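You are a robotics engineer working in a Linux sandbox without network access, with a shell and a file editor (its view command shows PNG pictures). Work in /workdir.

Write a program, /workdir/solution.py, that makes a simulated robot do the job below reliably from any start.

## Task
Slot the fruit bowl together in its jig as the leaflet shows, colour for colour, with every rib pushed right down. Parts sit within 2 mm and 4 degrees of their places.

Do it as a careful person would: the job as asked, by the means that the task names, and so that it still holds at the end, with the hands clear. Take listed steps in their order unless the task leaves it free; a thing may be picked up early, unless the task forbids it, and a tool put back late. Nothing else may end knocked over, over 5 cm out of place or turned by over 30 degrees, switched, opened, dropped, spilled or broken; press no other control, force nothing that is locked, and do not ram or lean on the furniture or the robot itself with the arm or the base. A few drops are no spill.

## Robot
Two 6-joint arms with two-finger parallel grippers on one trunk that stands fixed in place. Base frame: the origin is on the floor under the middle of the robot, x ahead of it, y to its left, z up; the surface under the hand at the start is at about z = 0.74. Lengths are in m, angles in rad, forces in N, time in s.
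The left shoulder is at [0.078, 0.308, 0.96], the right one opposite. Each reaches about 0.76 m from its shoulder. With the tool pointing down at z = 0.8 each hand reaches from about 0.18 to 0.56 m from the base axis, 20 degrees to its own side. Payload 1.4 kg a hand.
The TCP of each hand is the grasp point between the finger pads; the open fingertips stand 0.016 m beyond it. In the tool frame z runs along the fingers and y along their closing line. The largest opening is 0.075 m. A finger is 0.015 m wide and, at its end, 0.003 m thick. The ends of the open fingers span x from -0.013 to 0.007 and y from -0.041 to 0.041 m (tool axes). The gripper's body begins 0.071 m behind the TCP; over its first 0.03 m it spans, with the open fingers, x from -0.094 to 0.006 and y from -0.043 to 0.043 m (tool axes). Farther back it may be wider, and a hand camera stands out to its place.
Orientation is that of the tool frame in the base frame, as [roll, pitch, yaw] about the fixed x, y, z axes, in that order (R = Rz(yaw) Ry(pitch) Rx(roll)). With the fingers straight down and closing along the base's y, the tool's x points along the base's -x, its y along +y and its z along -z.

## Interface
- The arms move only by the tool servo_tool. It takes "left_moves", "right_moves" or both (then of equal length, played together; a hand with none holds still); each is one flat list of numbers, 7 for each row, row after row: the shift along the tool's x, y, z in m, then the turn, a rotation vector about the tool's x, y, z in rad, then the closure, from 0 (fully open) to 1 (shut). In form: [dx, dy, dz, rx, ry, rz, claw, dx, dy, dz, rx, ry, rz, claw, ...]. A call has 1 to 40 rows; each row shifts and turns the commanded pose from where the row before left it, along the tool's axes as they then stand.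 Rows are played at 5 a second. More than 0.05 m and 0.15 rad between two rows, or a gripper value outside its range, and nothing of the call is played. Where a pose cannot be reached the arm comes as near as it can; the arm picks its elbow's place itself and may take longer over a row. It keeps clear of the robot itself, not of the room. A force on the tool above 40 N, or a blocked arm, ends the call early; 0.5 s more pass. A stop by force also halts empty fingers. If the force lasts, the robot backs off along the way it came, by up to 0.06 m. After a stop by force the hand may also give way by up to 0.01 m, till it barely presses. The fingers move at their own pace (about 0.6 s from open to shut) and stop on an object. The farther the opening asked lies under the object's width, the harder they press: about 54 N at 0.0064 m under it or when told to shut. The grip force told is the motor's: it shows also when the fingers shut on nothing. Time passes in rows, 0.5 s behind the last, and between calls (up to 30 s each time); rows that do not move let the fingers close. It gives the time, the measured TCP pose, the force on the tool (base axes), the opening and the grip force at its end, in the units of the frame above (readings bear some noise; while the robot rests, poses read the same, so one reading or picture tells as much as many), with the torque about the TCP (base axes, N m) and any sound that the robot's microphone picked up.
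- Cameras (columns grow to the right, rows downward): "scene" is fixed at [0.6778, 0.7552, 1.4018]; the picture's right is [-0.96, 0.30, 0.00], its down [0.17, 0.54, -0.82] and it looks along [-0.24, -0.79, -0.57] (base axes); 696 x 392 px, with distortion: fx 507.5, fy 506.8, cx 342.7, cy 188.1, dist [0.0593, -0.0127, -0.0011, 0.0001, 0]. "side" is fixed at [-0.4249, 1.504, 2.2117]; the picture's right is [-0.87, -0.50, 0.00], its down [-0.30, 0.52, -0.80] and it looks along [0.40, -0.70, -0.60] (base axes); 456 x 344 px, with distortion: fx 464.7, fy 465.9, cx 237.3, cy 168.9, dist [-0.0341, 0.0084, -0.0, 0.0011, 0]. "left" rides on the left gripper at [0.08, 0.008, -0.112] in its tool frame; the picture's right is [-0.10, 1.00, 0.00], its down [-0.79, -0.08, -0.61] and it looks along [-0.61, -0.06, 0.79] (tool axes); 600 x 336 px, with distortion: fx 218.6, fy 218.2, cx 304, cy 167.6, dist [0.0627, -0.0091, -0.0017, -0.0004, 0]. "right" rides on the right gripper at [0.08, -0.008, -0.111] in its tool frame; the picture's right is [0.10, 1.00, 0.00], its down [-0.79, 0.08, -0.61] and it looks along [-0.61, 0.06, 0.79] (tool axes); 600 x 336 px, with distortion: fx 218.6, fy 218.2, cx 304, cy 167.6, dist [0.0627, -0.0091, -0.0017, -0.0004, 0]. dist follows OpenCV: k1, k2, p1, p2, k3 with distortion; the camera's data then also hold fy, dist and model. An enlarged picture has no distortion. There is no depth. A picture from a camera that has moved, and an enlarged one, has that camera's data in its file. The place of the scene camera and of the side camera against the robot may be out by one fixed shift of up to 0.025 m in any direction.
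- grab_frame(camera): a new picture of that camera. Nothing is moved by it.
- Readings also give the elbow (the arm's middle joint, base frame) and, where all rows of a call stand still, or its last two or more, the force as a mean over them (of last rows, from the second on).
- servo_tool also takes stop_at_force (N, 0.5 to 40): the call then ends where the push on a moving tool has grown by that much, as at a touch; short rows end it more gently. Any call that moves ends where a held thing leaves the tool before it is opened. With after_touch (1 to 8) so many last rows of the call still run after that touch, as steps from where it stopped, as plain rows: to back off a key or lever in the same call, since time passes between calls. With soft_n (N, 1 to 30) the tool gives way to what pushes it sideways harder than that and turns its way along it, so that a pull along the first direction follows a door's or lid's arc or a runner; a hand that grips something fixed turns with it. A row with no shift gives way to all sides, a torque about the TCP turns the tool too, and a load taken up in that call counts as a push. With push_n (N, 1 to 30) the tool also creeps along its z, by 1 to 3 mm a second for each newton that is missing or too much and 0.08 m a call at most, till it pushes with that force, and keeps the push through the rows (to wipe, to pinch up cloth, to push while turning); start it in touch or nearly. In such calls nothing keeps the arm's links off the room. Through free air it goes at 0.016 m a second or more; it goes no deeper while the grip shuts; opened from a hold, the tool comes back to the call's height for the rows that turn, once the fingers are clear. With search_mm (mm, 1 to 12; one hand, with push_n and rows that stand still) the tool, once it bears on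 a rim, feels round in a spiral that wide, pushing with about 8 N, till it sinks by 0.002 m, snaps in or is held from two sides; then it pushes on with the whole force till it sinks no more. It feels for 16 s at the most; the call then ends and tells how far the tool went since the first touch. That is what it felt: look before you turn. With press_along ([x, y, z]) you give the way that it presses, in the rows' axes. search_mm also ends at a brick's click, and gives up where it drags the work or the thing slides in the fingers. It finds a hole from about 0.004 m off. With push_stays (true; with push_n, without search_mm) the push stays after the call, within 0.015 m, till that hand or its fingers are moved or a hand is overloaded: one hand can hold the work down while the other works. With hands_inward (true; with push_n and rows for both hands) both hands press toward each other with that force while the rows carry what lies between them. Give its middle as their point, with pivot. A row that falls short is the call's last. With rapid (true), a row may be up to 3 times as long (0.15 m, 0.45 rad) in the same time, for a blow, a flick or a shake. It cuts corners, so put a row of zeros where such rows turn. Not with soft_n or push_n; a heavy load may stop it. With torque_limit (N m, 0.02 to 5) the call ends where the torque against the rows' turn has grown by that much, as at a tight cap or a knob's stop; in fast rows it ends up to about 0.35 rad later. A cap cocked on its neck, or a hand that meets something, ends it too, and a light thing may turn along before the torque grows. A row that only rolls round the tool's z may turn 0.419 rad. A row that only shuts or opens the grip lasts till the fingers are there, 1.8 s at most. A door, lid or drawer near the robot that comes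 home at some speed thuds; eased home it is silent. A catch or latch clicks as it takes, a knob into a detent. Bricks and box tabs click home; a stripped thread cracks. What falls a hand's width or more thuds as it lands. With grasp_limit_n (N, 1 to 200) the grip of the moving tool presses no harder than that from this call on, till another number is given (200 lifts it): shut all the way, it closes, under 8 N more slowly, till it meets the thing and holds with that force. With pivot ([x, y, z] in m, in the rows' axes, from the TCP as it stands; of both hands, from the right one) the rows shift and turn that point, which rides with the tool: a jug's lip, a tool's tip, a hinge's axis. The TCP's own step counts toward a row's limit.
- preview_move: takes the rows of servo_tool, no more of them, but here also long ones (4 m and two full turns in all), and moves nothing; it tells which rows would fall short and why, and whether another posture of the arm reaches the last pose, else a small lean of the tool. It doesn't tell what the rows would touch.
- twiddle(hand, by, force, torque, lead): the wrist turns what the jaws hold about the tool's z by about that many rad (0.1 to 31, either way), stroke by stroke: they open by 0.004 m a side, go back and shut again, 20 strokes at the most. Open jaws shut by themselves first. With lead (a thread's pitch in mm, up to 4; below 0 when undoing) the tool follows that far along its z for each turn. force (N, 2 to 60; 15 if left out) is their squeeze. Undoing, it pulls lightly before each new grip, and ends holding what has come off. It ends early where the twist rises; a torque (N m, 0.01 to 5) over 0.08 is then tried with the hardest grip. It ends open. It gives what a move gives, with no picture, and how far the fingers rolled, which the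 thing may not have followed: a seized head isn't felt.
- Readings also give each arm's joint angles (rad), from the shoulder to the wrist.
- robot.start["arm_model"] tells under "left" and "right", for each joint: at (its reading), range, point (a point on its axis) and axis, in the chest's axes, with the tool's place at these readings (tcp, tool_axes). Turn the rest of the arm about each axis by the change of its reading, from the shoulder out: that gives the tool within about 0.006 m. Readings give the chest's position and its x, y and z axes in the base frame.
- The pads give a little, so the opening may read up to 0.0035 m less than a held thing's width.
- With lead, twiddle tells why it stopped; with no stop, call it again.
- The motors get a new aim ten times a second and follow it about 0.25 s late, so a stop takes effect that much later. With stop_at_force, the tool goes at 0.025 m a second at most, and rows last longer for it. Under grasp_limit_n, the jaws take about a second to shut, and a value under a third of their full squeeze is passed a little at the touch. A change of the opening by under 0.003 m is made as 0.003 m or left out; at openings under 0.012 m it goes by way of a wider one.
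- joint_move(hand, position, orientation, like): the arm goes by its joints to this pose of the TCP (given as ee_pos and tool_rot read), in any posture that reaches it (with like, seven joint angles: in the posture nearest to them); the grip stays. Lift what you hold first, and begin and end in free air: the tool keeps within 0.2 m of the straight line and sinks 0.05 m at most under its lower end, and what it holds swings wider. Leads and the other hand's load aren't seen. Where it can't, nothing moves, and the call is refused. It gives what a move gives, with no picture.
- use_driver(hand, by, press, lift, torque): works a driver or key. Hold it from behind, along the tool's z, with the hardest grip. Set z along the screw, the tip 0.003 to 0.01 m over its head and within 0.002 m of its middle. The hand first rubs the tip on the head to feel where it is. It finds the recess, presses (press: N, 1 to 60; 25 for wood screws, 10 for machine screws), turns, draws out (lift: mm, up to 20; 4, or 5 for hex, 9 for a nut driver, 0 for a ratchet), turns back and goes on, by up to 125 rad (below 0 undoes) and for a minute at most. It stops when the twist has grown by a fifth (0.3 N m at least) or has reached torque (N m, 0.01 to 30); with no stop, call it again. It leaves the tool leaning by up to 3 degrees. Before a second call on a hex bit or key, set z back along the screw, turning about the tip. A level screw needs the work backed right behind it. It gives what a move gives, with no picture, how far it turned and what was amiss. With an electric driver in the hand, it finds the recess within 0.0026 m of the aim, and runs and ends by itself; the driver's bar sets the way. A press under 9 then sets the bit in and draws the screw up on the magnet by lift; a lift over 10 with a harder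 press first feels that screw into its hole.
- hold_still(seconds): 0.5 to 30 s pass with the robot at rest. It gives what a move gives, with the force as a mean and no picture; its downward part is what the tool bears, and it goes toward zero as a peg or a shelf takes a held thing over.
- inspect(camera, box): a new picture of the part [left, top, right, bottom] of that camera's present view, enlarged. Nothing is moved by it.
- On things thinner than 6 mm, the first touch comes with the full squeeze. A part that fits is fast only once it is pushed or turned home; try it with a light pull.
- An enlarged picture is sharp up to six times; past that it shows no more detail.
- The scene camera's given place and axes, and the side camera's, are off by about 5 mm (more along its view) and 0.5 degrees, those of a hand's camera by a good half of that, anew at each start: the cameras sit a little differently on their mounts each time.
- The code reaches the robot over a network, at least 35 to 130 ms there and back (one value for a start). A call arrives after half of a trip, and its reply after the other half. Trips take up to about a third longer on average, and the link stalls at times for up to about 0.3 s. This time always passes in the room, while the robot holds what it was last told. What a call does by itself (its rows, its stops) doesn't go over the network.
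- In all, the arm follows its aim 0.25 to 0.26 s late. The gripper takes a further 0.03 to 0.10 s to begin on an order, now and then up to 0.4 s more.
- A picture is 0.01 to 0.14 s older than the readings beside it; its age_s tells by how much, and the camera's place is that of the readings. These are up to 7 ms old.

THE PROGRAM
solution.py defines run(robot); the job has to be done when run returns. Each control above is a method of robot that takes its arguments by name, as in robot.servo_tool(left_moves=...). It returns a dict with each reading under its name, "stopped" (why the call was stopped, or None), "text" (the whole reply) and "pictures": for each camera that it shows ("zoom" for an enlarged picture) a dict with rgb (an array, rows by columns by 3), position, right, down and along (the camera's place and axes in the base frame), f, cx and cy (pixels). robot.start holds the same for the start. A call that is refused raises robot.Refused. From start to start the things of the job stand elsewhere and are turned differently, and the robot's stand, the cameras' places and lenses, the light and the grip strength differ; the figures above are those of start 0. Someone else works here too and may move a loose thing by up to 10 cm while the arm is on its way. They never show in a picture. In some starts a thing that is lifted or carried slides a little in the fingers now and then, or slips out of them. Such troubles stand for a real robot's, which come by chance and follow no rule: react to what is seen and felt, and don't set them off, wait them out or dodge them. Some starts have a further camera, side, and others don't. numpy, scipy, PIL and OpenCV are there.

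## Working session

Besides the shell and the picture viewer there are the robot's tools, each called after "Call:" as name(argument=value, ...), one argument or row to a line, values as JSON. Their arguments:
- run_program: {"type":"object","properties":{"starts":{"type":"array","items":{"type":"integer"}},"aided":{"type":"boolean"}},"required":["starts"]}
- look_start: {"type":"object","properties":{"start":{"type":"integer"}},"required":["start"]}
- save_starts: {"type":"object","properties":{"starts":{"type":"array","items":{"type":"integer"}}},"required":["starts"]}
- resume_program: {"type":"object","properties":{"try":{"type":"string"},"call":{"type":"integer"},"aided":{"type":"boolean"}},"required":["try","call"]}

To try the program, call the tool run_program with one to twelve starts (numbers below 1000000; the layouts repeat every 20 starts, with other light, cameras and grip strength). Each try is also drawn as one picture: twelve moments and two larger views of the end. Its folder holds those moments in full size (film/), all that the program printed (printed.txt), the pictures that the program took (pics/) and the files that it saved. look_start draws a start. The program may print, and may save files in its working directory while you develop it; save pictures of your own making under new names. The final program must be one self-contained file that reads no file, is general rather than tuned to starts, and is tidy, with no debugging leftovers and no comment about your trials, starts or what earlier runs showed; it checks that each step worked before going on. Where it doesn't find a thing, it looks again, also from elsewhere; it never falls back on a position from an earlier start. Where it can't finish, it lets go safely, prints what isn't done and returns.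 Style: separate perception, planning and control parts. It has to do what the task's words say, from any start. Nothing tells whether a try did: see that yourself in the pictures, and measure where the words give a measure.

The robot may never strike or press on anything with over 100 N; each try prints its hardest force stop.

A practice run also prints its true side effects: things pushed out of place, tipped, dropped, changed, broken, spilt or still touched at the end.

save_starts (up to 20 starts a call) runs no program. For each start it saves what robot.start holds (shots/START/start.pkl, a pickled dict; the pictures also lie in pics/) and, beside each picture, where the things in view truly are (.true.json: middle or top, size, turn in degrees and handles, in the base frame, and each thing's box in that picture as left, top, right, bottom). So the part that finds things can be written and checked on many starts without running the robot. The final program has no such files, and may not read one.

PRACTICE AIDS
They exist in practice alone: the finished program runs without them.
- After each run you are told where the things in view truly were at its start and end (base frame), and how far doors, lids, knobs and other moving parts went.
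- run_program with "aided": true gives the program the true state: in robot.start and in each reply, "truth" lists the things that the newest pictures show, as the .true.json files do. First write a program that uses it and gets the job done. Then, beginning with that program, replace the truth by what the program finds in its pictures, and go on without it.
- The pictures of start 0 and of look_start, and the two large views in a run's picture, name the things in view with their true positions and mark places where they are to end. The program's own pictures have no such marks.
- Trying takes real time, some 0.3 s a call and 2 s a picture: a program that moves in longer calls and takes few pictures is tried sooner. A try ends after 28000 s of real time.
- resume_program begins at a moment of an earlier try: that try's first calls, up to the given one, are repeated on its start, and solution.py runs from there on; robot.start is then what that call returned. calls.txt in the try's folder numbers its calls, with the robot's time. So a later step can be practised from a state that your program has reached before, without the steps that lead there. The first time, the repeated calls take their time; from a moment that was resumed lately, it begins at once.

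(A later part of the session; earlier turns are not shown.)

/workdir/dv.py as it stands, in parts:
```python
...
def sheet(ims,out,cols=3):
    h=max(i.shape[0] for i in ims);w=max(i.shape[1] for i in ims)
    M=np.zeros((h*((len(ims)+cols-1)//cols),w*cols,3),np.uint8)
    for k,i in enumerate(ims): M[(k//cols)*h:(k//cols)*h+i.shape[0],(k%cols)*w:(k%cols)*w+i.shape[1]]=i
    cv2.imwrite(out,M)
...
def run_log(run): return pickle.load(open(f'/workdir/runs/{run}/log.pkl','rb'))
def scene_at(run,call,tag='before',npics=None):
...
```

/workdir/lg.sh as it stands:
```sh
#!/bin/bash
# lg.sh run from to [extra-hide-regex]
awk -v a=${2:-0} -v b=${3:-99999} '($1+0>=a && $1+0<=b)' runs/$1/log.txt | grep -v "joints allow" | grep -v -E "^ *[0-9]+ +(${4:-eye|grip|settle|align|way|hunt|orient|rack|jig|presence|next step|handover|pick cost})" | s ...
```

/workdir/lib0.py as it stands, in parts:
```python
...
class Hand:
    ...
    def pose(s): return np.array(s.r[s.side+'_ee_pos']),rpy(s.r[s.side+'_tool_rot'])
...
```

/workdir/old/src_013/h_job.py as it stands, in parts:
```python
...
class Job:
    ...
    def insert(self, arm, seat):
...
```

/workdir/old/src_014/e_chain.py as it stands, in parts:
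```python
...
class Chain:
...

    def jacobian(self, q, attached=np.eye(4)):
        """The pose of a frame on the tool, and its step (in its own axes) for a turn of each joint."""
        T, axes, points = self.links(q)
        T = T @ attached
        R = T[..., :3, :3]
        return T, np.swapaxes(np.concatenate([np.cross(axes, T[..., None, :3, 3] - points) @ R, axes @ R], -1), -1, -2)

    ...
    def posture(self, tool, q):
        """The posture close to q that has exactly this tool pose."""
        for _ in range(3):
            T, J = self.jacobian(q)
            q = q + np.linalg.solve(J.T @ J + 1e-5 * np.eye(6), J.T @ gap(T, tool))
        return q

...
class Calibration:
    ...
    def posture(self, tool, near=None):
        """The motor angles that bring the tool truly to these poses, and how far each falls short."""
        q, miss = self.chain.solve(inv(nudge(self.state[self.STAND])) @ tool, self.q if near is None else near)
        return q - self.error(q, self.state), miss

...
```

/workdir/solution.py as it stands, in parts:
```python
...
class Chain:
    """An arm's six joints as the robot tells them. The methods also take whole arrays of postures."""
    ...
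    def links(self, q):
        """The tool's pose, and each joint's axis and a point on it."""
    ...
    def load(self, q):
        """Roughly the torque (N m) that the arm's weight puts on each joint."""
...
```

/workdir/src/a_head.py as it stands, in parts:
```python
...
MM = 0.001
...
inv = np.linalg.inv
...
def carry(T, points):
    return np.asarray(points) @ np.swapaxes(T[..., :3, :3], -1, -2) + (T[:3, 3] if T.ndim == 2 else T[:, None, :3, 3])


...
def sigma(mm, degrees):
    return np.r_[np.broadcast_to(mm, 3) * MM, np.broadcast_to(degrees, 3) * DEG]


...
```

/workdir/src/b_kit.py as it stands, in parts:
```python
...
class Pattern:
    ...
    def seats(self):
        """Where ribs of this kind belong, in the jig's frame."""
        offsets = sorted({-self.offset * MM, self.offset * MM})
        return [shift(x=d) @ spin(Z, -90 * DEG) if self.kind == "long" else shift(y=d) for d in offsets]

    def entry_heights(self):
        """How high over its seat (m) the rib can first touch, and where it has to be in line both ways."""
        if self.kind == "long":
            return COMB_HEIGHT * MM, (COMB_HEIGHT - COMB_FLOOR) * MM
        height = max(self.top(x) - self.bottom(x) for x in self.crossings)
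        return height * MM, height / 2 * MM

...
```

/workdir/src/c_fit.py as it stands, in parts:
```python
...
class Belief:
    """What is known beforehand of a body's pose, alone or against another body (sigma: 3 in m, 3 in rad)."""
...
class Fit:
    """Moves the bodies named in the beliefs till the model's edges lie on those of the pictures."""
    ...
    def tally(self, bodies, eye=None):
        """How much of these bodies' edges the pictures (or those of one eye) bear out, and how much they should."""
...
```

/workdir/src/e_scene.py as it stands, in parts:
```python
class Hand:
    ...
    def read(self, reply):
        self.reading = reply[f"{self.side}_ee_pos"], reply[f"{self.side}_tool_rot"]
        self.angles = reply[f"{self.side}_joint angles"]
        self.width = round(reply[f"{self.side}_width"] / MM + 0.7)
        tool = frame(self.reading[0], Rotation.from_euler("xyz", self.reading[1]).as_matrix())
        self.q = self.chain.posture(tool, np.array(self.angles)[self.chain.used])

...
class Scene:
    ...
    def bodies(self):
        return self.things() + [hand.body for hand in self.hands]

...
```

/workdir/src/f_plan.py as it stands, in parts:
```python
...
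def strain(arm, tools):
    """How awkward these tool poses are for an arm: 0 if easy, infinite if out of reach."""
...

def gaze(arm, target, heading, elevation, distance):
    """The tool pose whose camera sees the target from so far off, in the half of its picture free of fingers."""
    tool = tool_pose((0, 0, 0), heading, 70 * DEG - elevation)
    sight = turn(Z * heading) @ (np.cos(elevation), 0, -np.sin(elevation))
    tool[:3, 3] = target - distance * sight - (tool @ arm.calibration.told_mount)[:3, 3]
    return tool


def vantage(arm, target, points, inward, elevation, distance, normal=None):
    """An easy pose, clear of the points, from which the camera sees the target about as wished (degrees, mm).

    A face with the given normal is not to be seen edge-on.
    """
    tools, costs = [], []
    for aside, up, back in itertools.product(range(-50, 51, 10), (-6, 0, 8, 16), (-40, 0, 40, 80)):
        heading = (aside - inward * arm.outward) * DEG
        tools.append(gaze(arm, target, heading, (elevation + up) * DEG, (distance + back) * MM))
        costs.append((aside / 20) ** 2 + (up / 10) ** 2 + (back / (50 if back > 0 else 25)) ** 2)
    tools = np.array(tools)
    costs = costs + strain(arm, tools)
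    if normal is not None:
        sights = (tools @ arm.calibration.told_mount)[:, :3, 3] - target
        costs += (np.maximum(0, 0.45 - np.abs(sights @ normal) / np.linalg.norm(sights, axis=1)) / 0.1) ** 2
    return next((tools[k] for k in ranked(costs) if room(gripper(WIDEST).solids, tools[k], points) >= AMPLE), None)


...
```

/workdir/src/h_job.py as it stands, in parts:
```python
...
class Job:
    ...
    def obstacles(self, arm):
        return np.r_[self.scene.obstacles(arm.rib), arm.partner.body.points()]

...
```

```bash
cd /workdir && ./lg.sh 021_start122 300 400 "settle|way|hunt|presence" | cut -c1-140; ls runs/021_start122/look0[34]* | tail -12
```

```text
 303 eye left [-0.2 0.4 -0.0 0.0 -0.1 -0.1] sup 0.76
 305 eye left [ 0.3 0.6 0.1 0.0 -0.0 0.1] sup 0.69
 307 eye left [ 0.3 0.1 0.3 0.0 -0.2 -0.0] sup 0.68
 308 grasp left [ 0.6 0.9 -1.4 0.1 0.0 -0.0] width 6 6
 309 next step 0.0 left [-1.1 -0.0 29.3]
 309 SET IN lean 0.0 [ 65.1 90.0 123.1 73.6 117.1 -95.3]
 311 INJECT DROP long maple rib [521.3 75.3 848.2]
 315 TROUBLE the long maple rib slipped out of the left hand
 322 eye left [ 0.7 0.1 -0.1 -0.1 0.0 -0.0] sup 0.70
 325 eye left [-0.1 -0.1 0.5 0.0 0.1 0.1] sup 0.75
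 328 eye left [-0.2 -0.2 0.7 0.0 -0.1 0.1] sup 0.63
 334 eye right [ 1.3 -0.4 0.4 0.1 -0.2 -0.1] sup 0.57
 337 eye right [ 1.0 -1.1 0.9 -0.1 -0.1 -0.1] sup 0.65
 340 eye right [ 0.9 0.1 -0.1 -0.0 -0.2 -0.2] sup 0.54
 340 find rib [73.0 77.1 87.4 87.4 87.4 87.4 87.4 87.4] [90.9 90.9 90.9 90.9 90.9 90.9 90.9 90.9]
 345 eye left [-0.3 -0.7 -0.4 -0.1 0.0 0.0] sup 0.58
 347 FOUND long maple rib 0.88 [-45.7 102.1 64.6] [-82.9 14.5 -65.4]
 347 pick cost 15.0
 347 PICK long maple rib left [-25.5 0.0 34.6] [0.82, 0.0, -0.57] 36 45 tool [-0.04, -0.76, -0.64]
 351 eye left [ 0.2 -0.5 -0.8 -0.0 -0.1 -0.0] sup 0.76
 357 eye left [ 0.3 0.0 0.2 -0.0 -0.1 -0.1] sup 0.77
 359 eye left [ 0.9 -0.4 -0.0 0.0 -0.1 -0.1] sup 0.71
 360 grasp left [ 2.0 1.4 1.3 0.1 -0.1 -0.2] width 6 6
 361 next step 0.8 left [-25.6 -0.0 32.2]
 361 SET IN lean 0.0 [ 43.1 76.3 168.7 22.2 64.8 -101.1]
 367 eye left [-0.7 0.6 -0.8 -0.0 0.1 -0.4] sup 0.50
 367 grip [ 2.0 -0.4 3.4 -0.1 -2.5 0.0] sup [0.77, 0.8] doubt [0.4 0.3 0.3 0.3 0.2 0.1]
 367 eye right [-0.4 0.1 0.5 0.1 -0.0 0.0] sup 0.64
 370 eye left [ 0.0 0.7 0.3 0.1 0.0 -0.1] sup 0.43
 370 grip [-0.7 -0.0 0.2 0.1 -0.1 -0.1] sup [0.57, 0.82] doubt [0.4 0.3 0.4 0.3 0.2 0.2]
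 370 eye right [-0.1 -0.3 0.3 -0.0 0.0 0.0] sup 0.64
 370 align [-0.7 -0.6 0.2 -0.4 -0.2 -0.1]
 373 eye left [-0.4 0.9 0.0 0.0 0.1 -0.2] sup 0.43
 373 grip [-0.5 0.3 -0.1 -0.0 0.1 0.2] sup [0.66, 0.81] doubt [0.4 0.3 0.3 0.3 0.2 0.2]
 373 eye right [-0.1 -0.2 0.1 -0.0 -0.0 -0.0] sup 0.62
 373 align [-0.2 0.4 8.0 -0.4 -0.2 0.4]
 378 eye left [ 0.3 0.6 0.2 -0.1 0.2 -0.1] sup 0.43
 378 grip [-2.1 -0.1 -0.8 0.1 2.5 0.1] sup [0.58, 0.8] doubt [0.4 0.3 0.4 0.3 0.2 0.2]
 378 eye right [ 0.2 -0.0 0.0 0.0 -0.0 -0.0] sup 0.60
 378 align [ 1.9 -0.4 6.6 -0.2 1.0 -0.4]
 383 eye left [-0.5 -0.2 1.7 -0.0 -0.2 0.0] sup 0.41
 383 grip [-2.4 0.3 -2.1 0.1 4.2 0.2] sup [0.69, 0.8] doubt [0.4 0.3 0.3 0.3 0.2 0.2]
 383 eye right [ 0.0 0.3 0.0 0.0 0.0 -0.0] sup 0.60
 383 align [ 1.1 -0.0 4.6 -0.8 2.9 -0.6]
 388 orient left [0.31, 0.3, 0.3, 0.17] [-0.2 -0.2 0.1 -0.0 0.0 0.1]
 388 TROUBLE the pictures don't show what was expected
 390 next step 2.1 left [-24.5 0.1 30.1]
 390 SET IN lean 0.0 [ 40.6 78.6 171.4 14.3 57.4 -100.3]
 396 eye left [-1.0 -1.3 -0.1 0.2 0.1 -0.0] sup 0.48
 396 grip [-0.4 -0.3 -0.8 -0.1 1.6 -0.3] sup [0.71, 0.81] doubt [0.7 0.3 0.3 0.3 0.2 0.1]
 396 eye right [-0.9 -0.7 0.2 0.0 0.0 0.1] sup 0.66
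 399 orient left [0.35, 0.34, 0.32, 0.16] [ 0.3 -0.1 0.2 -0.0 -0.1 -0.0]
 399 TROUBLE the pictures don't show what was expected
runs/021_start122/look0337.jpg
runs/021_start122/look0340.jpg
runs/021_start122/look0345.jpg
runs/021_start122/look0351.jpg
runs/021_start122/look0357.jpg
runs/021_start122/look0359.jpg
runs/021_start122/look0367.jpg
runs/021_start122/look0370.jpg
runs/021_start122/look0373.jpg
runs/021_start122/look0378.jpg
runs/021_start122/look0383.jpg
runs/021_start122/look0396.jpg
```

View /workdir/runs/021_start122/film/11_696s.png

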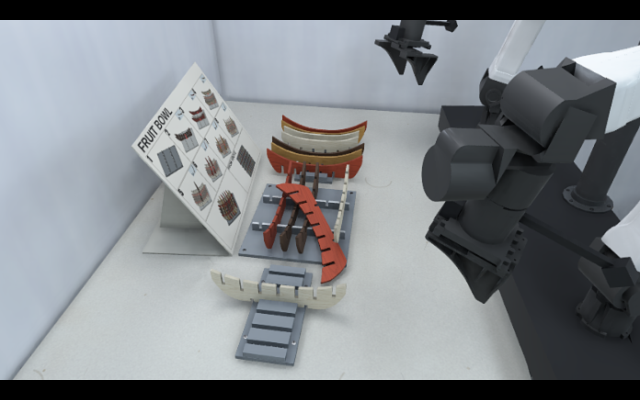

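```bash
cd /workdir && cat > /tmp/perrib.py <<'E'
import sys;sys.path.insert(0,'/workdir')
from dv import *
import dv
dv.note=lambda *a:None
out=[]
for run,step in [(a.split(':')[0],int(a.split(':')[1])) for a in sys.argv[2:]]:
    st,log=run_log(run)
    calls=[e['call'] for e in log if e['tag']=='after' and len(e['ribs'])==13][::step]
    for c in calls:
        try:
            S,hs,vs=scene_at(run,c,'after')
            fit=Fit(vs,S.bodies(),[Belief(h.eye,sigma(1.5,.4)) for h in hs],(3,))
        except Exception as e: continue
        for r in S.ribs:
            if not r.lost and not any(h.rib is r for h in S.hands):
                out.append((run,c,r.pattern.name,r in S.seats,len(vs),*fit.tally([r])))
pickle.dump(out,open(sys.argv[1],'wb'))
E
(timeout 560 python3 /tmp/perrib.py /tmp/pr1.pkl 021_start122:1 021_start120:2 021_start123:2 021_start124:2 021_start126:2 &  timeout 560 python3 /tmp/perrib.py /tmp/pr2.pkl 021_start127:2 021_start128:2 021_start129:2 021_start131:2 021_start133:2; wait)
python3 - <<'E'
import pickle,numpy as np
o=pickle.load(open('/tmp/pr1.pkl','rb'))+pickle.load(open('/tmp/pr2.pkl','rb'))
print(len(o))
for seated in (True,False):
  for lo,hi in((20,40),(40,80),(80,150),(150,999)):
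    r=np.array([e[5]/(e[6]+10) for e in o if e[3]==seated and lo<e[6]<=hi and not(e[0].endswith('122') and e[1]>360) and not(e[0].endswith('133') and e[1]>1270)])
    print(seated,lo,hi,len(r),np.percentile(r,[0,0.2,1,5,50]).round(2))
print([(e[1],e[2][:9],round(e[5]/(e[6]+10),2),round(e[6])) for e in o if e[0].endswith('122') and e[1]>360 and e[5]<0.35*(e[6]+10) and e[6]>20][:20])
E
```

```text
12227
True 20 40 165 [0.16 0.18 0.23 0.36 0.52]
True 40 80 471 [0.26 0.3  0.36 0.44 0.62]
True 80 150 583 [0.33 0.33 0.41 0.55 0.71]
True 150 999 4207 [0.06 0.28 0.42 0.59 0.74]
False 20 40 803 [0.   0.02 0.06 0.29 0.5 ]
False 40 80 1079 [0.03 0.04 0.09 0.41 0.69]
False 80 150 1280 [0.02 0.04 0.09 0.48 0.74]
False 150 999 769 [0.05 0.11 0.13 0.41 0.73]
[(367, 'long pada', np.float64(0.06), 283), (370, 'long pada', np.float64(0.08), 202), (373, 'long pada', np.float64(0.06), 194), (378, 'long pada', np.float64(0.08), 185), (383, 'long waln', np.float64(0.2), 266), (383, 'long pada', np.float64(0.06), 182), (396, 'long waln', np.float64(0.31), 180), (396, 'long pada', np.float64(0.06), 207)]
```

```bash
cd /workdir && python3 - <<'E'
import pickle,numpy as np,collections
o=pickle.load(open('/tmp/pr1.pkl','rb'))+pickle.load(open('/tmp/pr2.pkl','rb'))
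bad=[e for e in o if e[5]<0.25*(e[6]+10) and e[6]>60 and not(e[0].endswith('122') and e[1]>360) and not(e[0].endswith('133') and e[1]>1270)]
d=collections.defaultdict(list)
for e in bad: d[e[0][-3:],e[2],e[3]].append('%d:%.2f/%d'%(e[1],e[5]/(e[6]+10),e[6]))
for k,v in d.items(): print(k,len(v),' '.join(v[:7]))
E
```

```text
('122', 'long maple rib', False) 1 359:0.15/114
('120', 'long padauk rib', True) 1 729:0.21/289
('123', 'long maple rib', False) 6 205:0.15/164 213:0.19/152 224:0.17/157 329:0.15/137 338:0.20/148 349:0.19/138
('124', 'short oak rib', False) 1 596:0.21/155
('126', 'short maple rib', False) 1 1081:0.22/193
('127', 'short padauk rib', True) 3 742:0.24/388 763:0.17/282 772:0.16/281
('128', 'short walnut rib', False) 1 668:0.23/74
('128', 'short oak rib', False) 16 668:0.14/92 744:0.10/235 750:0.19/279 769:0.14/187 780:0.13/240 790:0.13/235 796:0.07/127
('129', 'short oak rib', False) 3 479:0.17/94 520:0.25/88 535:0.15/119
('129', 'short maple rib', False) 1 520:0.21/209
('131', 'short maple rib', False) 37 392:0.13/102 400:0.11/171 407:0.15/88 421:0.07/139 421:0.13/228 434:0.13/163 434:0.12/250
('133', 'long walnut rib', True) 1 219:0.06/248
('133', 'long maple rib', False) 1 219:0.24/84
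('133', 'short padauk rib', False) 1 219:0.15/100
('133', 'short oak rib', False) 1 219:0.17/62
```

```bash
cd /workdir && cat > /tmp/shw.py <<'E'
import sys;sys.path.insert(0,'/workdir')
from dv import *
ims=[]
for a in sys.argv[1:]:
    run,c=a.split(':');im=cv2.imread(f'/workdir/runs/{run}/look{int(c):04d}.jpg')
    if im.shape[1]>1300: im=cv2.resize(im,None,fx=1300/im.shape[1],fy=1300/im.shape[1])
    cv2.putText(im,a,(5,15),0,0.5,(0,0,255));ims.append(im)
sheet(ims,'/tmp/s.png',1)
E
python3 /tmp/shw.py 021_start131:421 021_start128:750 021_start127:763 021_start133:219; for r in 131 128 123 127 133; do echo $r; grep -E "INJECT|TROUBLE|FOUND" runs/021_start$r/log.txt | sed 's/  */ /g' | cut -c1-70 | head -8; done
```

```text
131
 378 INJECT DROP short walnut rib [ 491.1 -378.9 835.6]
 382 TROUBLE the short walnut rib slipped out of the right hand
 400 FOUND short walnut rib 0.54 [ -22.0 -235.3 18.2] [-69.0 14.4 177.
 421 TROUBLE the short walnut rib slid in the right hand
128
 105 INJECT DROP long walnut rib [539.4 -28.3 832.0]
 109 TROUBLE the long walnut rib slipped out of the right hand
 136 FOUND long walnut rib 0.80 [16.7 4.3 23.2] [-90.0 -0.0 -99.6]
 232 TROUBLE the long walnut rib does not come into line with its slot
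 268 INJECT DROP long padauk rib [510.8 44.6 849.8]
 272 TROUBLE the long padauk rib slipped out of the left hand
 307 FOUND long padauk rib 0.78 [-66.3 44.4 25.7] [ 89.7 13.4 106.6]
 384 INJECT DROP long padauk rib [476.0 19.8 840.1]
123
 191 INJECT DROP long padauk rib [538.7 158.1 842.5]
 195 TROUBLE the long padauk rib slipped out of the left hand
 220 FOUND long padauk rib 0.88 [-12.2 197.6 29.6] [ 81.2 -18.1 170.0]
 238 TROUBLE the long padauk rib slid in the left hand
 315 INJECT DROP long maple rib [539.1 180.2 852.0]
 319 TROUBLE the long maple rib slipped out of the left hand
 345 FOUND long maple rib 0.87 [ -4.0 188.5 27.6] [ 84.7 -17.9 163.2]
 362 TROUBLE the long maple rib slid in the left hand
127
 48 INJECT DROP long walnut rib [523.1 -41.8 852.8]
 52 TROUBLE the long walnut rib slipped out of the left hand
 86 FOUND long walnut rib 0.83 [10.6 23.7 23.2] [89.9 -0.0 82.5]
 342 INJECT DROP long maple rib [448.1 -46.8 851.9]
 346 TROUBLE the long maple rib slipped out of the left hand
 381 FOUND long maple rib 0.79 [-84.7 0.1 0.2] [-0.1 0.0 83.7]
 654 INJECT DROP short oak rib [560.3 -93.8 841.8]
 658 TROUBLE the short oak rib slipped out of the right hand
133
 48 INJECT DROP long walnut rib [ 448.8 -103.0 852.0]
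 52 TROUBLE the long walnut rib slipped out of the left hand
 86 FOUND long walnut rib 0.77 [-58.4 -5.6 23.2] [-90.0 0.1 -73.3]
 205 INJECT DROP long walnut rib [ 543.5 -108.1 809.9]
 209 TROUBLE the long walnut rib slipped out of the right hand
 236 FOUND long walnut rib 0.80 [17.0 -0.2 0.1] [ 0.1 -0.1 -96.3]
 318 INJECT DROP long padauk rib [495.7 -34.9 839.9]
 322 TROUBLE the long padauk rib slipped out of the left hand
```

View /tmp/s.png

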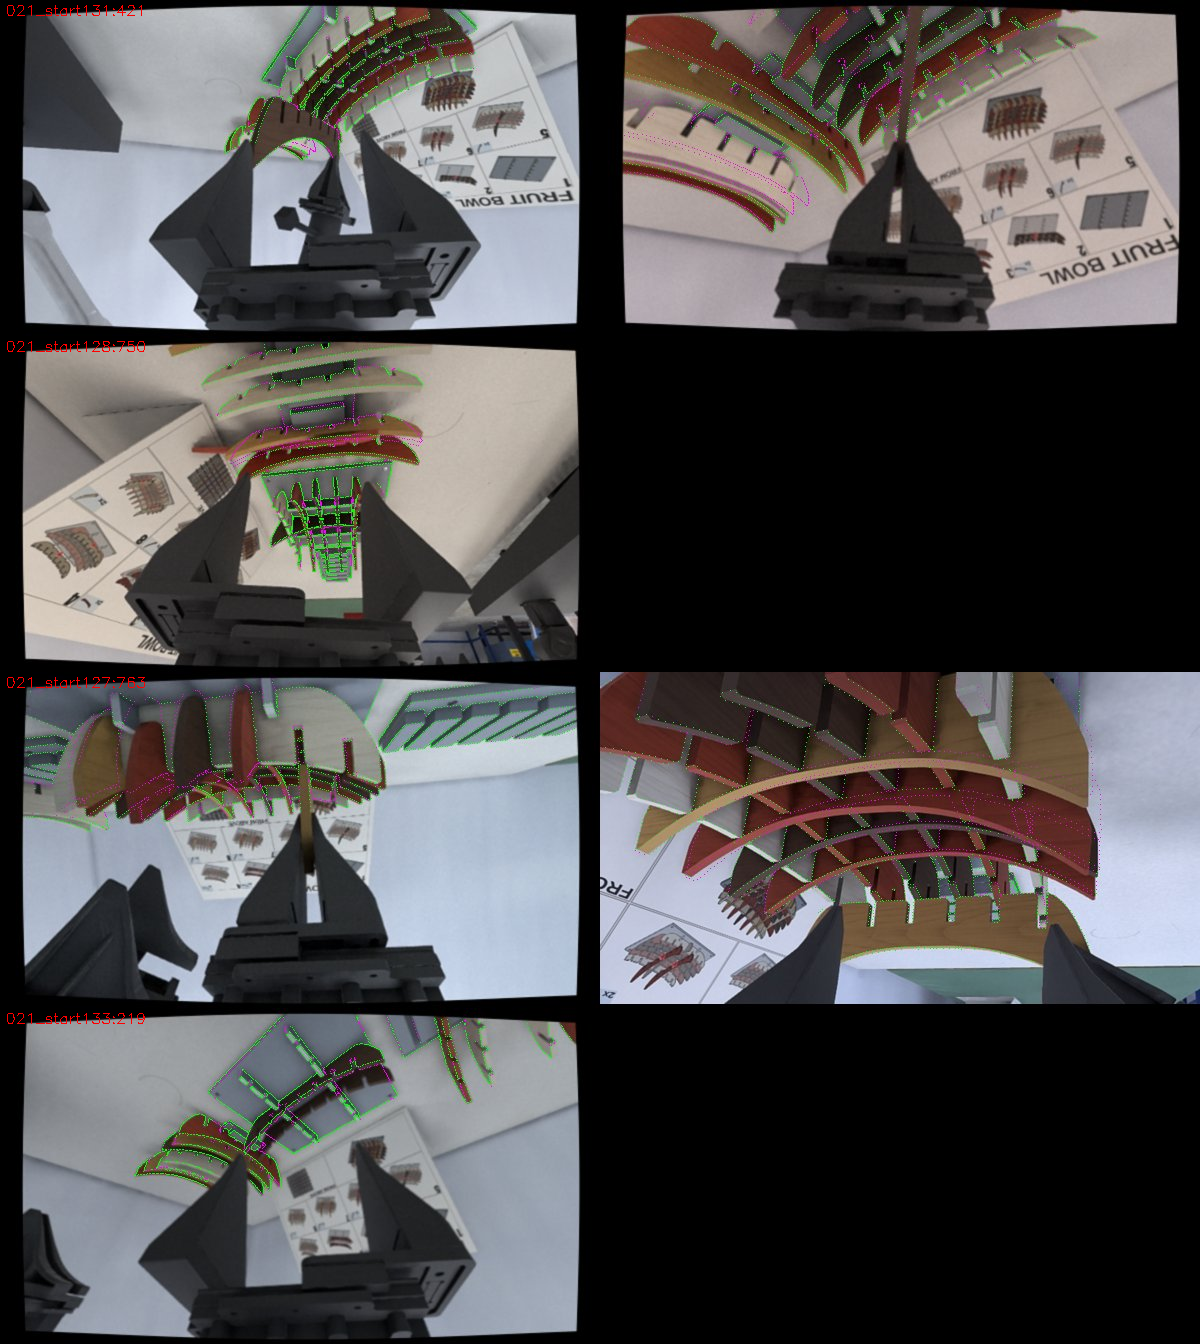

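```bash
cd /workdir && ./lg.sh 021_start127 640 800 "eye|grip|settle|align|way|hunt|presence|next|pick cost|handover|find" 200 | tail -22; cp -r src src_021; python3 - <<'E'
import sys;sys.path.insert(0,'/workdir')
from dv import *
np.set_printoptions(precision=0,suppress=True,linewidth=220,floatmode='fixed')
st,_=run_log('021_start126');ch=Chain(st,'right');T,ax,pt=ch.links(ch.rest);print(carry(inv(T),pt)/MM, np.linalg.norm(np.diff(pt,axis=0),axis=1)/MM)
E
```

```text
 651 grasp right [ 0.7 -0.2 0.5 -0.0 0.1 -0.1] width 6 6
 652 SET IN lean 0.0 [ 69.7 103.8 91.2 84.1 189.9 78.5]
 654 INJECT DROP short oak rib [560.3 -93.8 841.8]
 658 TROUBLE the short oak rib slipped out of the right hand
 684 FOUND short oak rib 0.86 [ 36.9 -31.9 52.5] [ -0.7 -10.5 -6.6]
 684 PICK short oak rib right [-34.0 0.0 25.7] [0.42, 0.0, -0.91] 20 0 tool [0.58, -0.08, -0.81]
 695 grasp right [-0.2 -0.3 -0.7 -0.3 -0.4 -0.1] width 6 6
 697 TEXT ['left hand out of reach, approached as far as the arm can: row 24 (row 24: the arm would meet the other arm; short by 0.003 m and 0.0 rad)']
 699 TROUBLE the left arm's move ended early (the pose is out of reach)
 705 DRAW OUT [ 36.8 1.8 52.5 -0.5 -10.5 -0.4]
 729 SET IN lean 0.0 [ 65.6 126.1 44.6 119.6 177.6 76.9]
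 731 TROUBLE the right hand has no free way
 731 HAND OVER left [93.5 -0.0 36.9] [-80.0 0.0 105.0 0.0 0.0 90.0]
 749 grasp left [ 1.1 0.5 -0.3 -0.0 0.1 0.2] width 6 6
 753 SET IN lean 0.0 [ 78.7 48.4 218.6 -39.3 211.3 44.6]
 787 down 0 low 0 [ 2.4 1.9 1.2 0.1 -0.1 -1.1]
 792 CHECK short oak rib [ 0.1 0.1 0.4 0.0 -0.1 -0.2] sup [70.0 64.0 81.0 86.0 79.0 79.0 70.0 86.0 69.0 85.0 70.0] z [ 0.3 0.3 0.4 0.2 0.4 -0.0 0.3 0.3 0.2 0.3 0.4]
 792 PICK short maple rib right [ 0.0 0.0 40.9] [0.26, 0.0, -0.97] 20 0 tool [0.26, -0.03, -0.97]
[[ 131.  225.   66.]
 [ 119.  208.   25.]
 [ 114.  197. -238.]
 [ -43.   -1. -240.]
 [ -69.  -31. -166.]
 [ -44.   -0. -131.]] [ 46. 264. 252.  84.  53.]
```

```bash
cd /workdir && python3 - <<'E'
import re
def sub(f,a,b,n=1):
    s=open(f).read(); assert s.count(a)==n,(f,a,s.count(a)); open(f,'w').write(s.replace(a,b))
sub('src/e_chain.py','''    def jacobian(self, q, attached=np.eye(4)):''','''    def limb(self, q):
        """Points along the middle of the forearm, the wrist and the hand."""
        T, _, points = self.links(q)
        nodes = np.concatenate([points[..., 2:, :], (T @ (-0.044, 0, -0.06, 1))[..., None, :3]], axis=-2)
        return np.concatenate(np.linspace(nodes[..., :-1, :], nodes[..., 1:, :], 8), axis=-2)

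    def jacobian(self, q, attached=np.eye(4)):''')
sub('src/f_plan.py','''def gaze(arm, target''','''def jostling(arm, tools):
    """How much an arm at these tool poses would be in the way of the other, also as that lowers a rib."""
    other = arm.partner
    points = np.concatenate([other.chain.limb(other.q) - Z * drop * MM for drop in ((0, 40, 80) if other.rib else (0,))])
    own = arm.chain.limb(arm.calibration.posture(tools, arm.chain.rest)[0])
    return (np.maximum(0, 175 * MM - np.linalg.norm(own[:, :, None] - points, axis=-1).min((1, 2))) / (12 * MM)) ** 2


def gaze(arm, target''')
sub('src/f_plan.py','''    costs = costs + strain(arm, tools)
    if normal''','''    costs = costs + strain(arm, tools) + jostling(arm, tools)
    if normal''')
E
cat > /tmp/vt.py <<'E'
import sys;sys.path.insert(0,'/workdir')
from dv import *
import dv,re
np.set_printoptions(precision=0,suppress=True,linewidth=220,floatmode='fixed')
J=dv.jostling
def dist(a,q,b,drops=(0,40,80)):
    return min(np.linalg.norm(a.chain.limb(q)[:,None]-(b.chain.limb(b.q)-Z*d*MM),axis=-1).min() for d in drops)/MM
for run in sys.argv[1:]:
    st,log=run_log(run)
    for c in [int(l.split()[0]) for l in open(f'runs/{run}/log.txt') if 'SET IN' in l]:
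        e=next((e for e in log if e['tag']=='after' and e['call']>c),None)
        if e is None or not any(v is not None for v in e['held'].values()): continue
        S,hs,vs=scene_at(run,e['call'],'after')
        h=next(h for h in S.hands if h.rib);w=h.partner;p=h.rib.pattern
        seat=min((S.jig.pose@s for s in p.seats()),key=lambda s:np.linalg.norm(s[:2,3]-h.rib.pose[:2,3]))
        pts=np.r_[S.obstacles(),h.body.points()]
        tgt=seat[:3,3]+Z*p.entry_heights()[0]/2
        out=[]
        for f,t in ((lambda a,t:0,seat[:3,3]),(J,tgt)):
            dv.jostling=f
            g=vantage(w,t,pts,52,36,350,seat[:3,1]);q=w.calibration.posture(g,w.chain.rest)[0]
            eye=(g@w.calibration.told_mount)[:3,3];s=t-eye;n=np.linalg.norm(s)
            out.append('d %3.0f dist %3.0f hd %4.0f el %2.0f face %.2f'%(dist(w,q,h),n/MM,np.degrees(np.arctan2(s[1],s[0])),-np.degrees(np.arcsin(s[2]/n)),abs(s@seat[:3,1])/n))
        if dist(w,w.q,h)<175: print(run[-3:],c,p.name[:10],h.side[0],'was %3.0f |'%dist(w,w.q,h),' | '.join(out))
E
python3 /tmp/vt.py 021_start126 021_start133 021_start127 021_start120 021_start124 2>&1 | cut -c1-150
```

```text
126 103 long walnu r was 160 | d 161 dist 350 hd  -52 el 36 face 0.56 | d 181 dist 350 hd  -52 el 30 face 0.60
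126 173 long padau r was 171 | d 170 dist 350 hd  -52 el 36 face 0.56 | d 174 dist 350 hd  -52 el 36 face 0.56
126 526 short waln r was 122 | d 120 dist 390 hd  -62 el 36 face 0.67 | d 181 dist 390 hd  -82 el 30 face 0.84
126 567 short pada r was 121 | d 120 dist 350 hd  -62 el 36 face 0.67 | d 176 dist 390 hd  -62 el 30 face 0.72
126 622 short pada r was 117 | d 116 dist 350 hd  -62 el 36 face 0.67 | d 174 dist 390 hd  -62 el 30 face 0.72
126 653 short pada r was 131 | d 118 dist 350 hd  -62 el 36 face 0.67 | d 170 dist 390 hd  -52 el 30 face 0.63
126 707 short pada r was 146 | d 132 dist 350 hd  -52 el 30 face 0.63 | d 172 dist 390 hd  -62 el 30 face 0.72
126 736 short pada r was 134 | d 131 dist 350 hd  -52 el 30 face 0.63 | d 171 dist 390 hd  -62 el 30 face 0.72
126 765 short pada r was 127 | d 131 dist 350 hd  -52 el 30 face 0.63 | d 171 dist 390 hd  -62 el 30 face 0.72
126 813 short oak  r was 137 | d 137 dist 350 hd  -62 el 36 face 0.67 | d 172 dist 390 hd  -52 el 30 face 0.63
126 844 short oak  r was 131 | d 132 dist 350 hd  -62 el 36 face 0.67 | d 170 dist 390 hd  -52 el 30 face 0.63
126 880 short oak  r was 126 | d 124 dist 350 hd  -62 el 36 face 0.67 | d 178 dist 390 hd  -52 el 30 face 0.63
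126 911 short oak  r was 139 | d 124 dist 350 hd  -62 el 36 face 0.67 | d 177 dist 390 hd  -52 el 30 face 0.63
126 940 short oak  r was 158 | d 125 dist 350 hd  -62 el 36 face 0.67 | d 178 dist 390 hd  -52 el 30 face 0.63
126 987 short mapl r was 161 | d 160 dist 350 hd  -62 el 30 face 0.72 | d 182 dist 390 hd  -62 el 30 face 0.72
126 1089 short mapl r was 137 | d 117 dist 350 hd  -62 el 30 face 0.72 | d 181 dist 430 hd  -52 el 30 face 0.63
126 1120 short mapl r was 134 | d 116 dist 350 hd  -52 el 30 face 0.63 | d 185 dist 430 hd  -52 el 30 face 0.63
126 1170 short mapl r was 114 | d 113 dist 350 hd  -52 el 30 face 0.63 | d 182 dist 430 hd  -52 el 30 face 0.63
133 147 long walnu r was 173 | d 177 dist 350 hd  -52 el 36 face 0.56 | d 181 dist 350 hd  -52 el 36 face 0.56
133 276 long padau r was 170 | d 170 dist 350 hd  -52 el 36 face 0.56 | d 174 dist 350 hd  -52 el 36 face 0.56
133 375 long padau r was 141 | d 156 dist 350 hd  -52 el 36 face 0.56 | d 177 dist 350 hd  -52 el 30 face 0.60
133 619 short waln r was 125 | d 124 dist 390 hd  -62 el 36 face 0.67 | d 165 dist 390 hd  -72 el 30 face 0.79
133 664 short pada r was 125 | d 123 dist 350 hd  -62 el 36 face 0.67 | d 174 dist 390 hd  -52 el 30 face 0.62
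133 711 short pada r was 123 | d 122 dist 350 hd  -62 el 36 face 0.67 | d 176 dist 390 hd  -52 el 30 face 0.62
133 755 short oak  r was 172 | d 171 dist 350 hd  -62 el 30 face 0.72 | d 173 dist 390 hd  -62 el 36 face 0.67
133 799 short oak  r was 112 | d 110 dist 350 hd  -62 el 36 face 0.67 | d 166 dist 390 hd  -52 el 30 face 0.62
133 885 short mapl r was 136 | d 164 dist 350 hd  -62 el 30 face 0.72 | d 182 dist 390 hd  -52 el 30 face 0.62
133 980 short mapl r was 163 | d 154 dist 350 hd  -62 el 30 face 0.72 | d 178 dist 390 hd  -52 el 30 face 0.62
133 1045 short mapl r was 129 | d 128 dist 350 hd  -62 el 30 face 0.72 | d 186 dist 430 hd  -52 el 30 face 0.62
133 1132 short mapl r was 115 | d 122 dist 350 hd  -62 el 30 face 0.72 | d 187 dist 430 hd  -52 el 30 face 0.62
133 1193 short mapl r was 139 | d 124 dist 350 hd  -62 el 30 face 0.72 | d 164 dist 390 hd  -72 el 30 face 0.79
133 1248 short mapl r was 131 | d 128 dist 350 hd  -62 el 30 face 0.72 | d 165 dist 390 hd  -72 el 30 face 0.79
127 229 long padau l was 166 | d 166 dist 350 hd   52 el 36 face 0.43 | d 169 dist 350 hd   52 el 36 face 0.43
127 479 short waln r was 118 | d 116 dist 390 hd  -62 el 36 face 0.67 | d 175 dist 390 hd  -82 el 30 face 0.84
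127 529 short pada r was 120 | d 120 dist 350 hd  -62 el 36 face 0.67 | d 174 dist 390 hd  -52 el 30 face 0.62
127 577 short pada r was 117 | d 115 dist 350 hd  -62 el 36 face 0.67 | d 172 dist 390 hd  -52 el 30 face 0.62
127 610 short oak  r was 165 | d 165 dist 350 hd  -62 el 30 face 0.72 | d 187 dist 390 hd  -52 el 30 face 0.62
127 729 short oak  r was 171 | d 131 dist 430 hd  -42 el 36 face 0.47 | d 172 dist 430 hd  -62 el 30 face 0.72
127 753 short oak  l was 165 | d 165 dist 350 hd   62 el 30 face 0.80 | d 170 dist 350 hd   62 el 30 face 0.80
127 805 short mapl r was 167 | d 169 dist 350 hd  -62 el 30 face 0.72 | d 187 dist 390 hd  -52 el 30 face 0.62
127 864 short mapl l was 133 | d 132 dist 350 hd   62 el 36 face 0.75 | d 187 dist 390 hd   52 el 30 face 0.74
120 68 long walnu r was 165 | d 166 dist 350 hd  -52 el 36 face 0.57 | d 169 dist 350 hd  -52 el 36 face 0.57
120 182 long padau l was 169 | d 170 dist 350 hd   52 el 36 face 0.42 | d 174 dist 350 hd   52 el 36 face 0.42
120 277 long maple l was 156 | d 157 dist 350 hd   52 el 36 face 0.42 | d 177 dist 350 hd   52 el 30 face 0.45
120 387 short waln r was 114 | d 112 dist 390 hd  -62 el 36 face 0.67 | d 175 dist 390 hd  -82 el 30 face 0.84
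120 414 short waln r was 114 | d 105 dist 350 hd  -62 el 30 face 0.71 | d 176 dist 390 hd  -82 el 30 face 0.84
120 443 short pada r was 116 | d 114 dist 350 hd  -62 el 36 face 0.67 | d 168 dist 390 hd  -52 el 30 face 0.62
120 481 short pada r was 122 | d 122 dist 350 hd  -62 el 30 face 0.71 | d 190 dist 430 hd  -52 el 30 face 0.62
120 517 short oak  r was 162 | d 161 dist 350 hd  -62 el 30 face 0.71 | d 184 dist 390 hd  -52 el 30 face 0.62
120 592 short oak  r was 132 | d 108 dist 350 hd  -52 el 30 face 0.62 | d 177 dist 430 hd  -52 el 30 face 0.62
120 638 short mapl r was 153 | d 154 dist 350 hd  -62 el 30 face 0.71 | d 177 dist 390 hd  -52 el 30 face 0.62
120 741 short mapl l was 141 | d 128 dist 350 hd   52 el 36 face 0.69 | d 183 dist 390 hd   52 el 30 face 0.74
124 126 long walnu r was 160 | d 158 dist 350 hd  -52 el 36 face 0.56 | d 179 dist 350 hd  -52 el 30 face 0.60
124 195 long padau l was 159 | d 160 dist 350 hd   52 el 36 face 0.43 | d 182 dist 350 hd   52 el 30 face 0.46
124 299 long maple l was 152 | d 153 dist 350 hd   52 el 36 face 0.43 | d 173 dist 350 hd   52 el 30 face 0.46
124 483 short waln r was 115 | d 112 dist 390 hd  -62 el 36 face 0.67 | d 177 dist 390 hd  -82 el 30 face 0.84
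124 494 short waln r was 112 | d 110 dist 390 hd  -62 el 36 face 0.67 | d 176 dist 390 hd  -82 el 30 face 0.84
124 543 short pada r was 111 | d 111 dist 350 hd  -62 el 36 face 0.67 | d 170 dist 390 hd  -62 el 30 face 0.72
124 653 short pada l was 119 | d 107 dist 350 hd   52 el 30 face 0.73 | d 178 dist 390 hd   72 el 30 face 0.85
124 687 short oak  r was 157 | d 158 dist 350 hd  -62 el 30 face 0.72 | d 181 dist 390 hd  -52 el 30 face 0.62
124 726 short oak  r was 112 | d 110 dist 350 hd  -62 el 30 face 0.72 | d 174 dist 430 hd  -52 el 30 face 0.62
124 782 short mapl r was 162 | d 161 dist 350 hd  -62 el 30 face 0.72 | d 181 dist 390 hd  -52 el 30 face 0.62
124 859 short mapl l was 120 | d 121 dist 350 hd   62 el 36 face 0.75 | d 177 dist 390 hd   52 el 30 face 0.73
```

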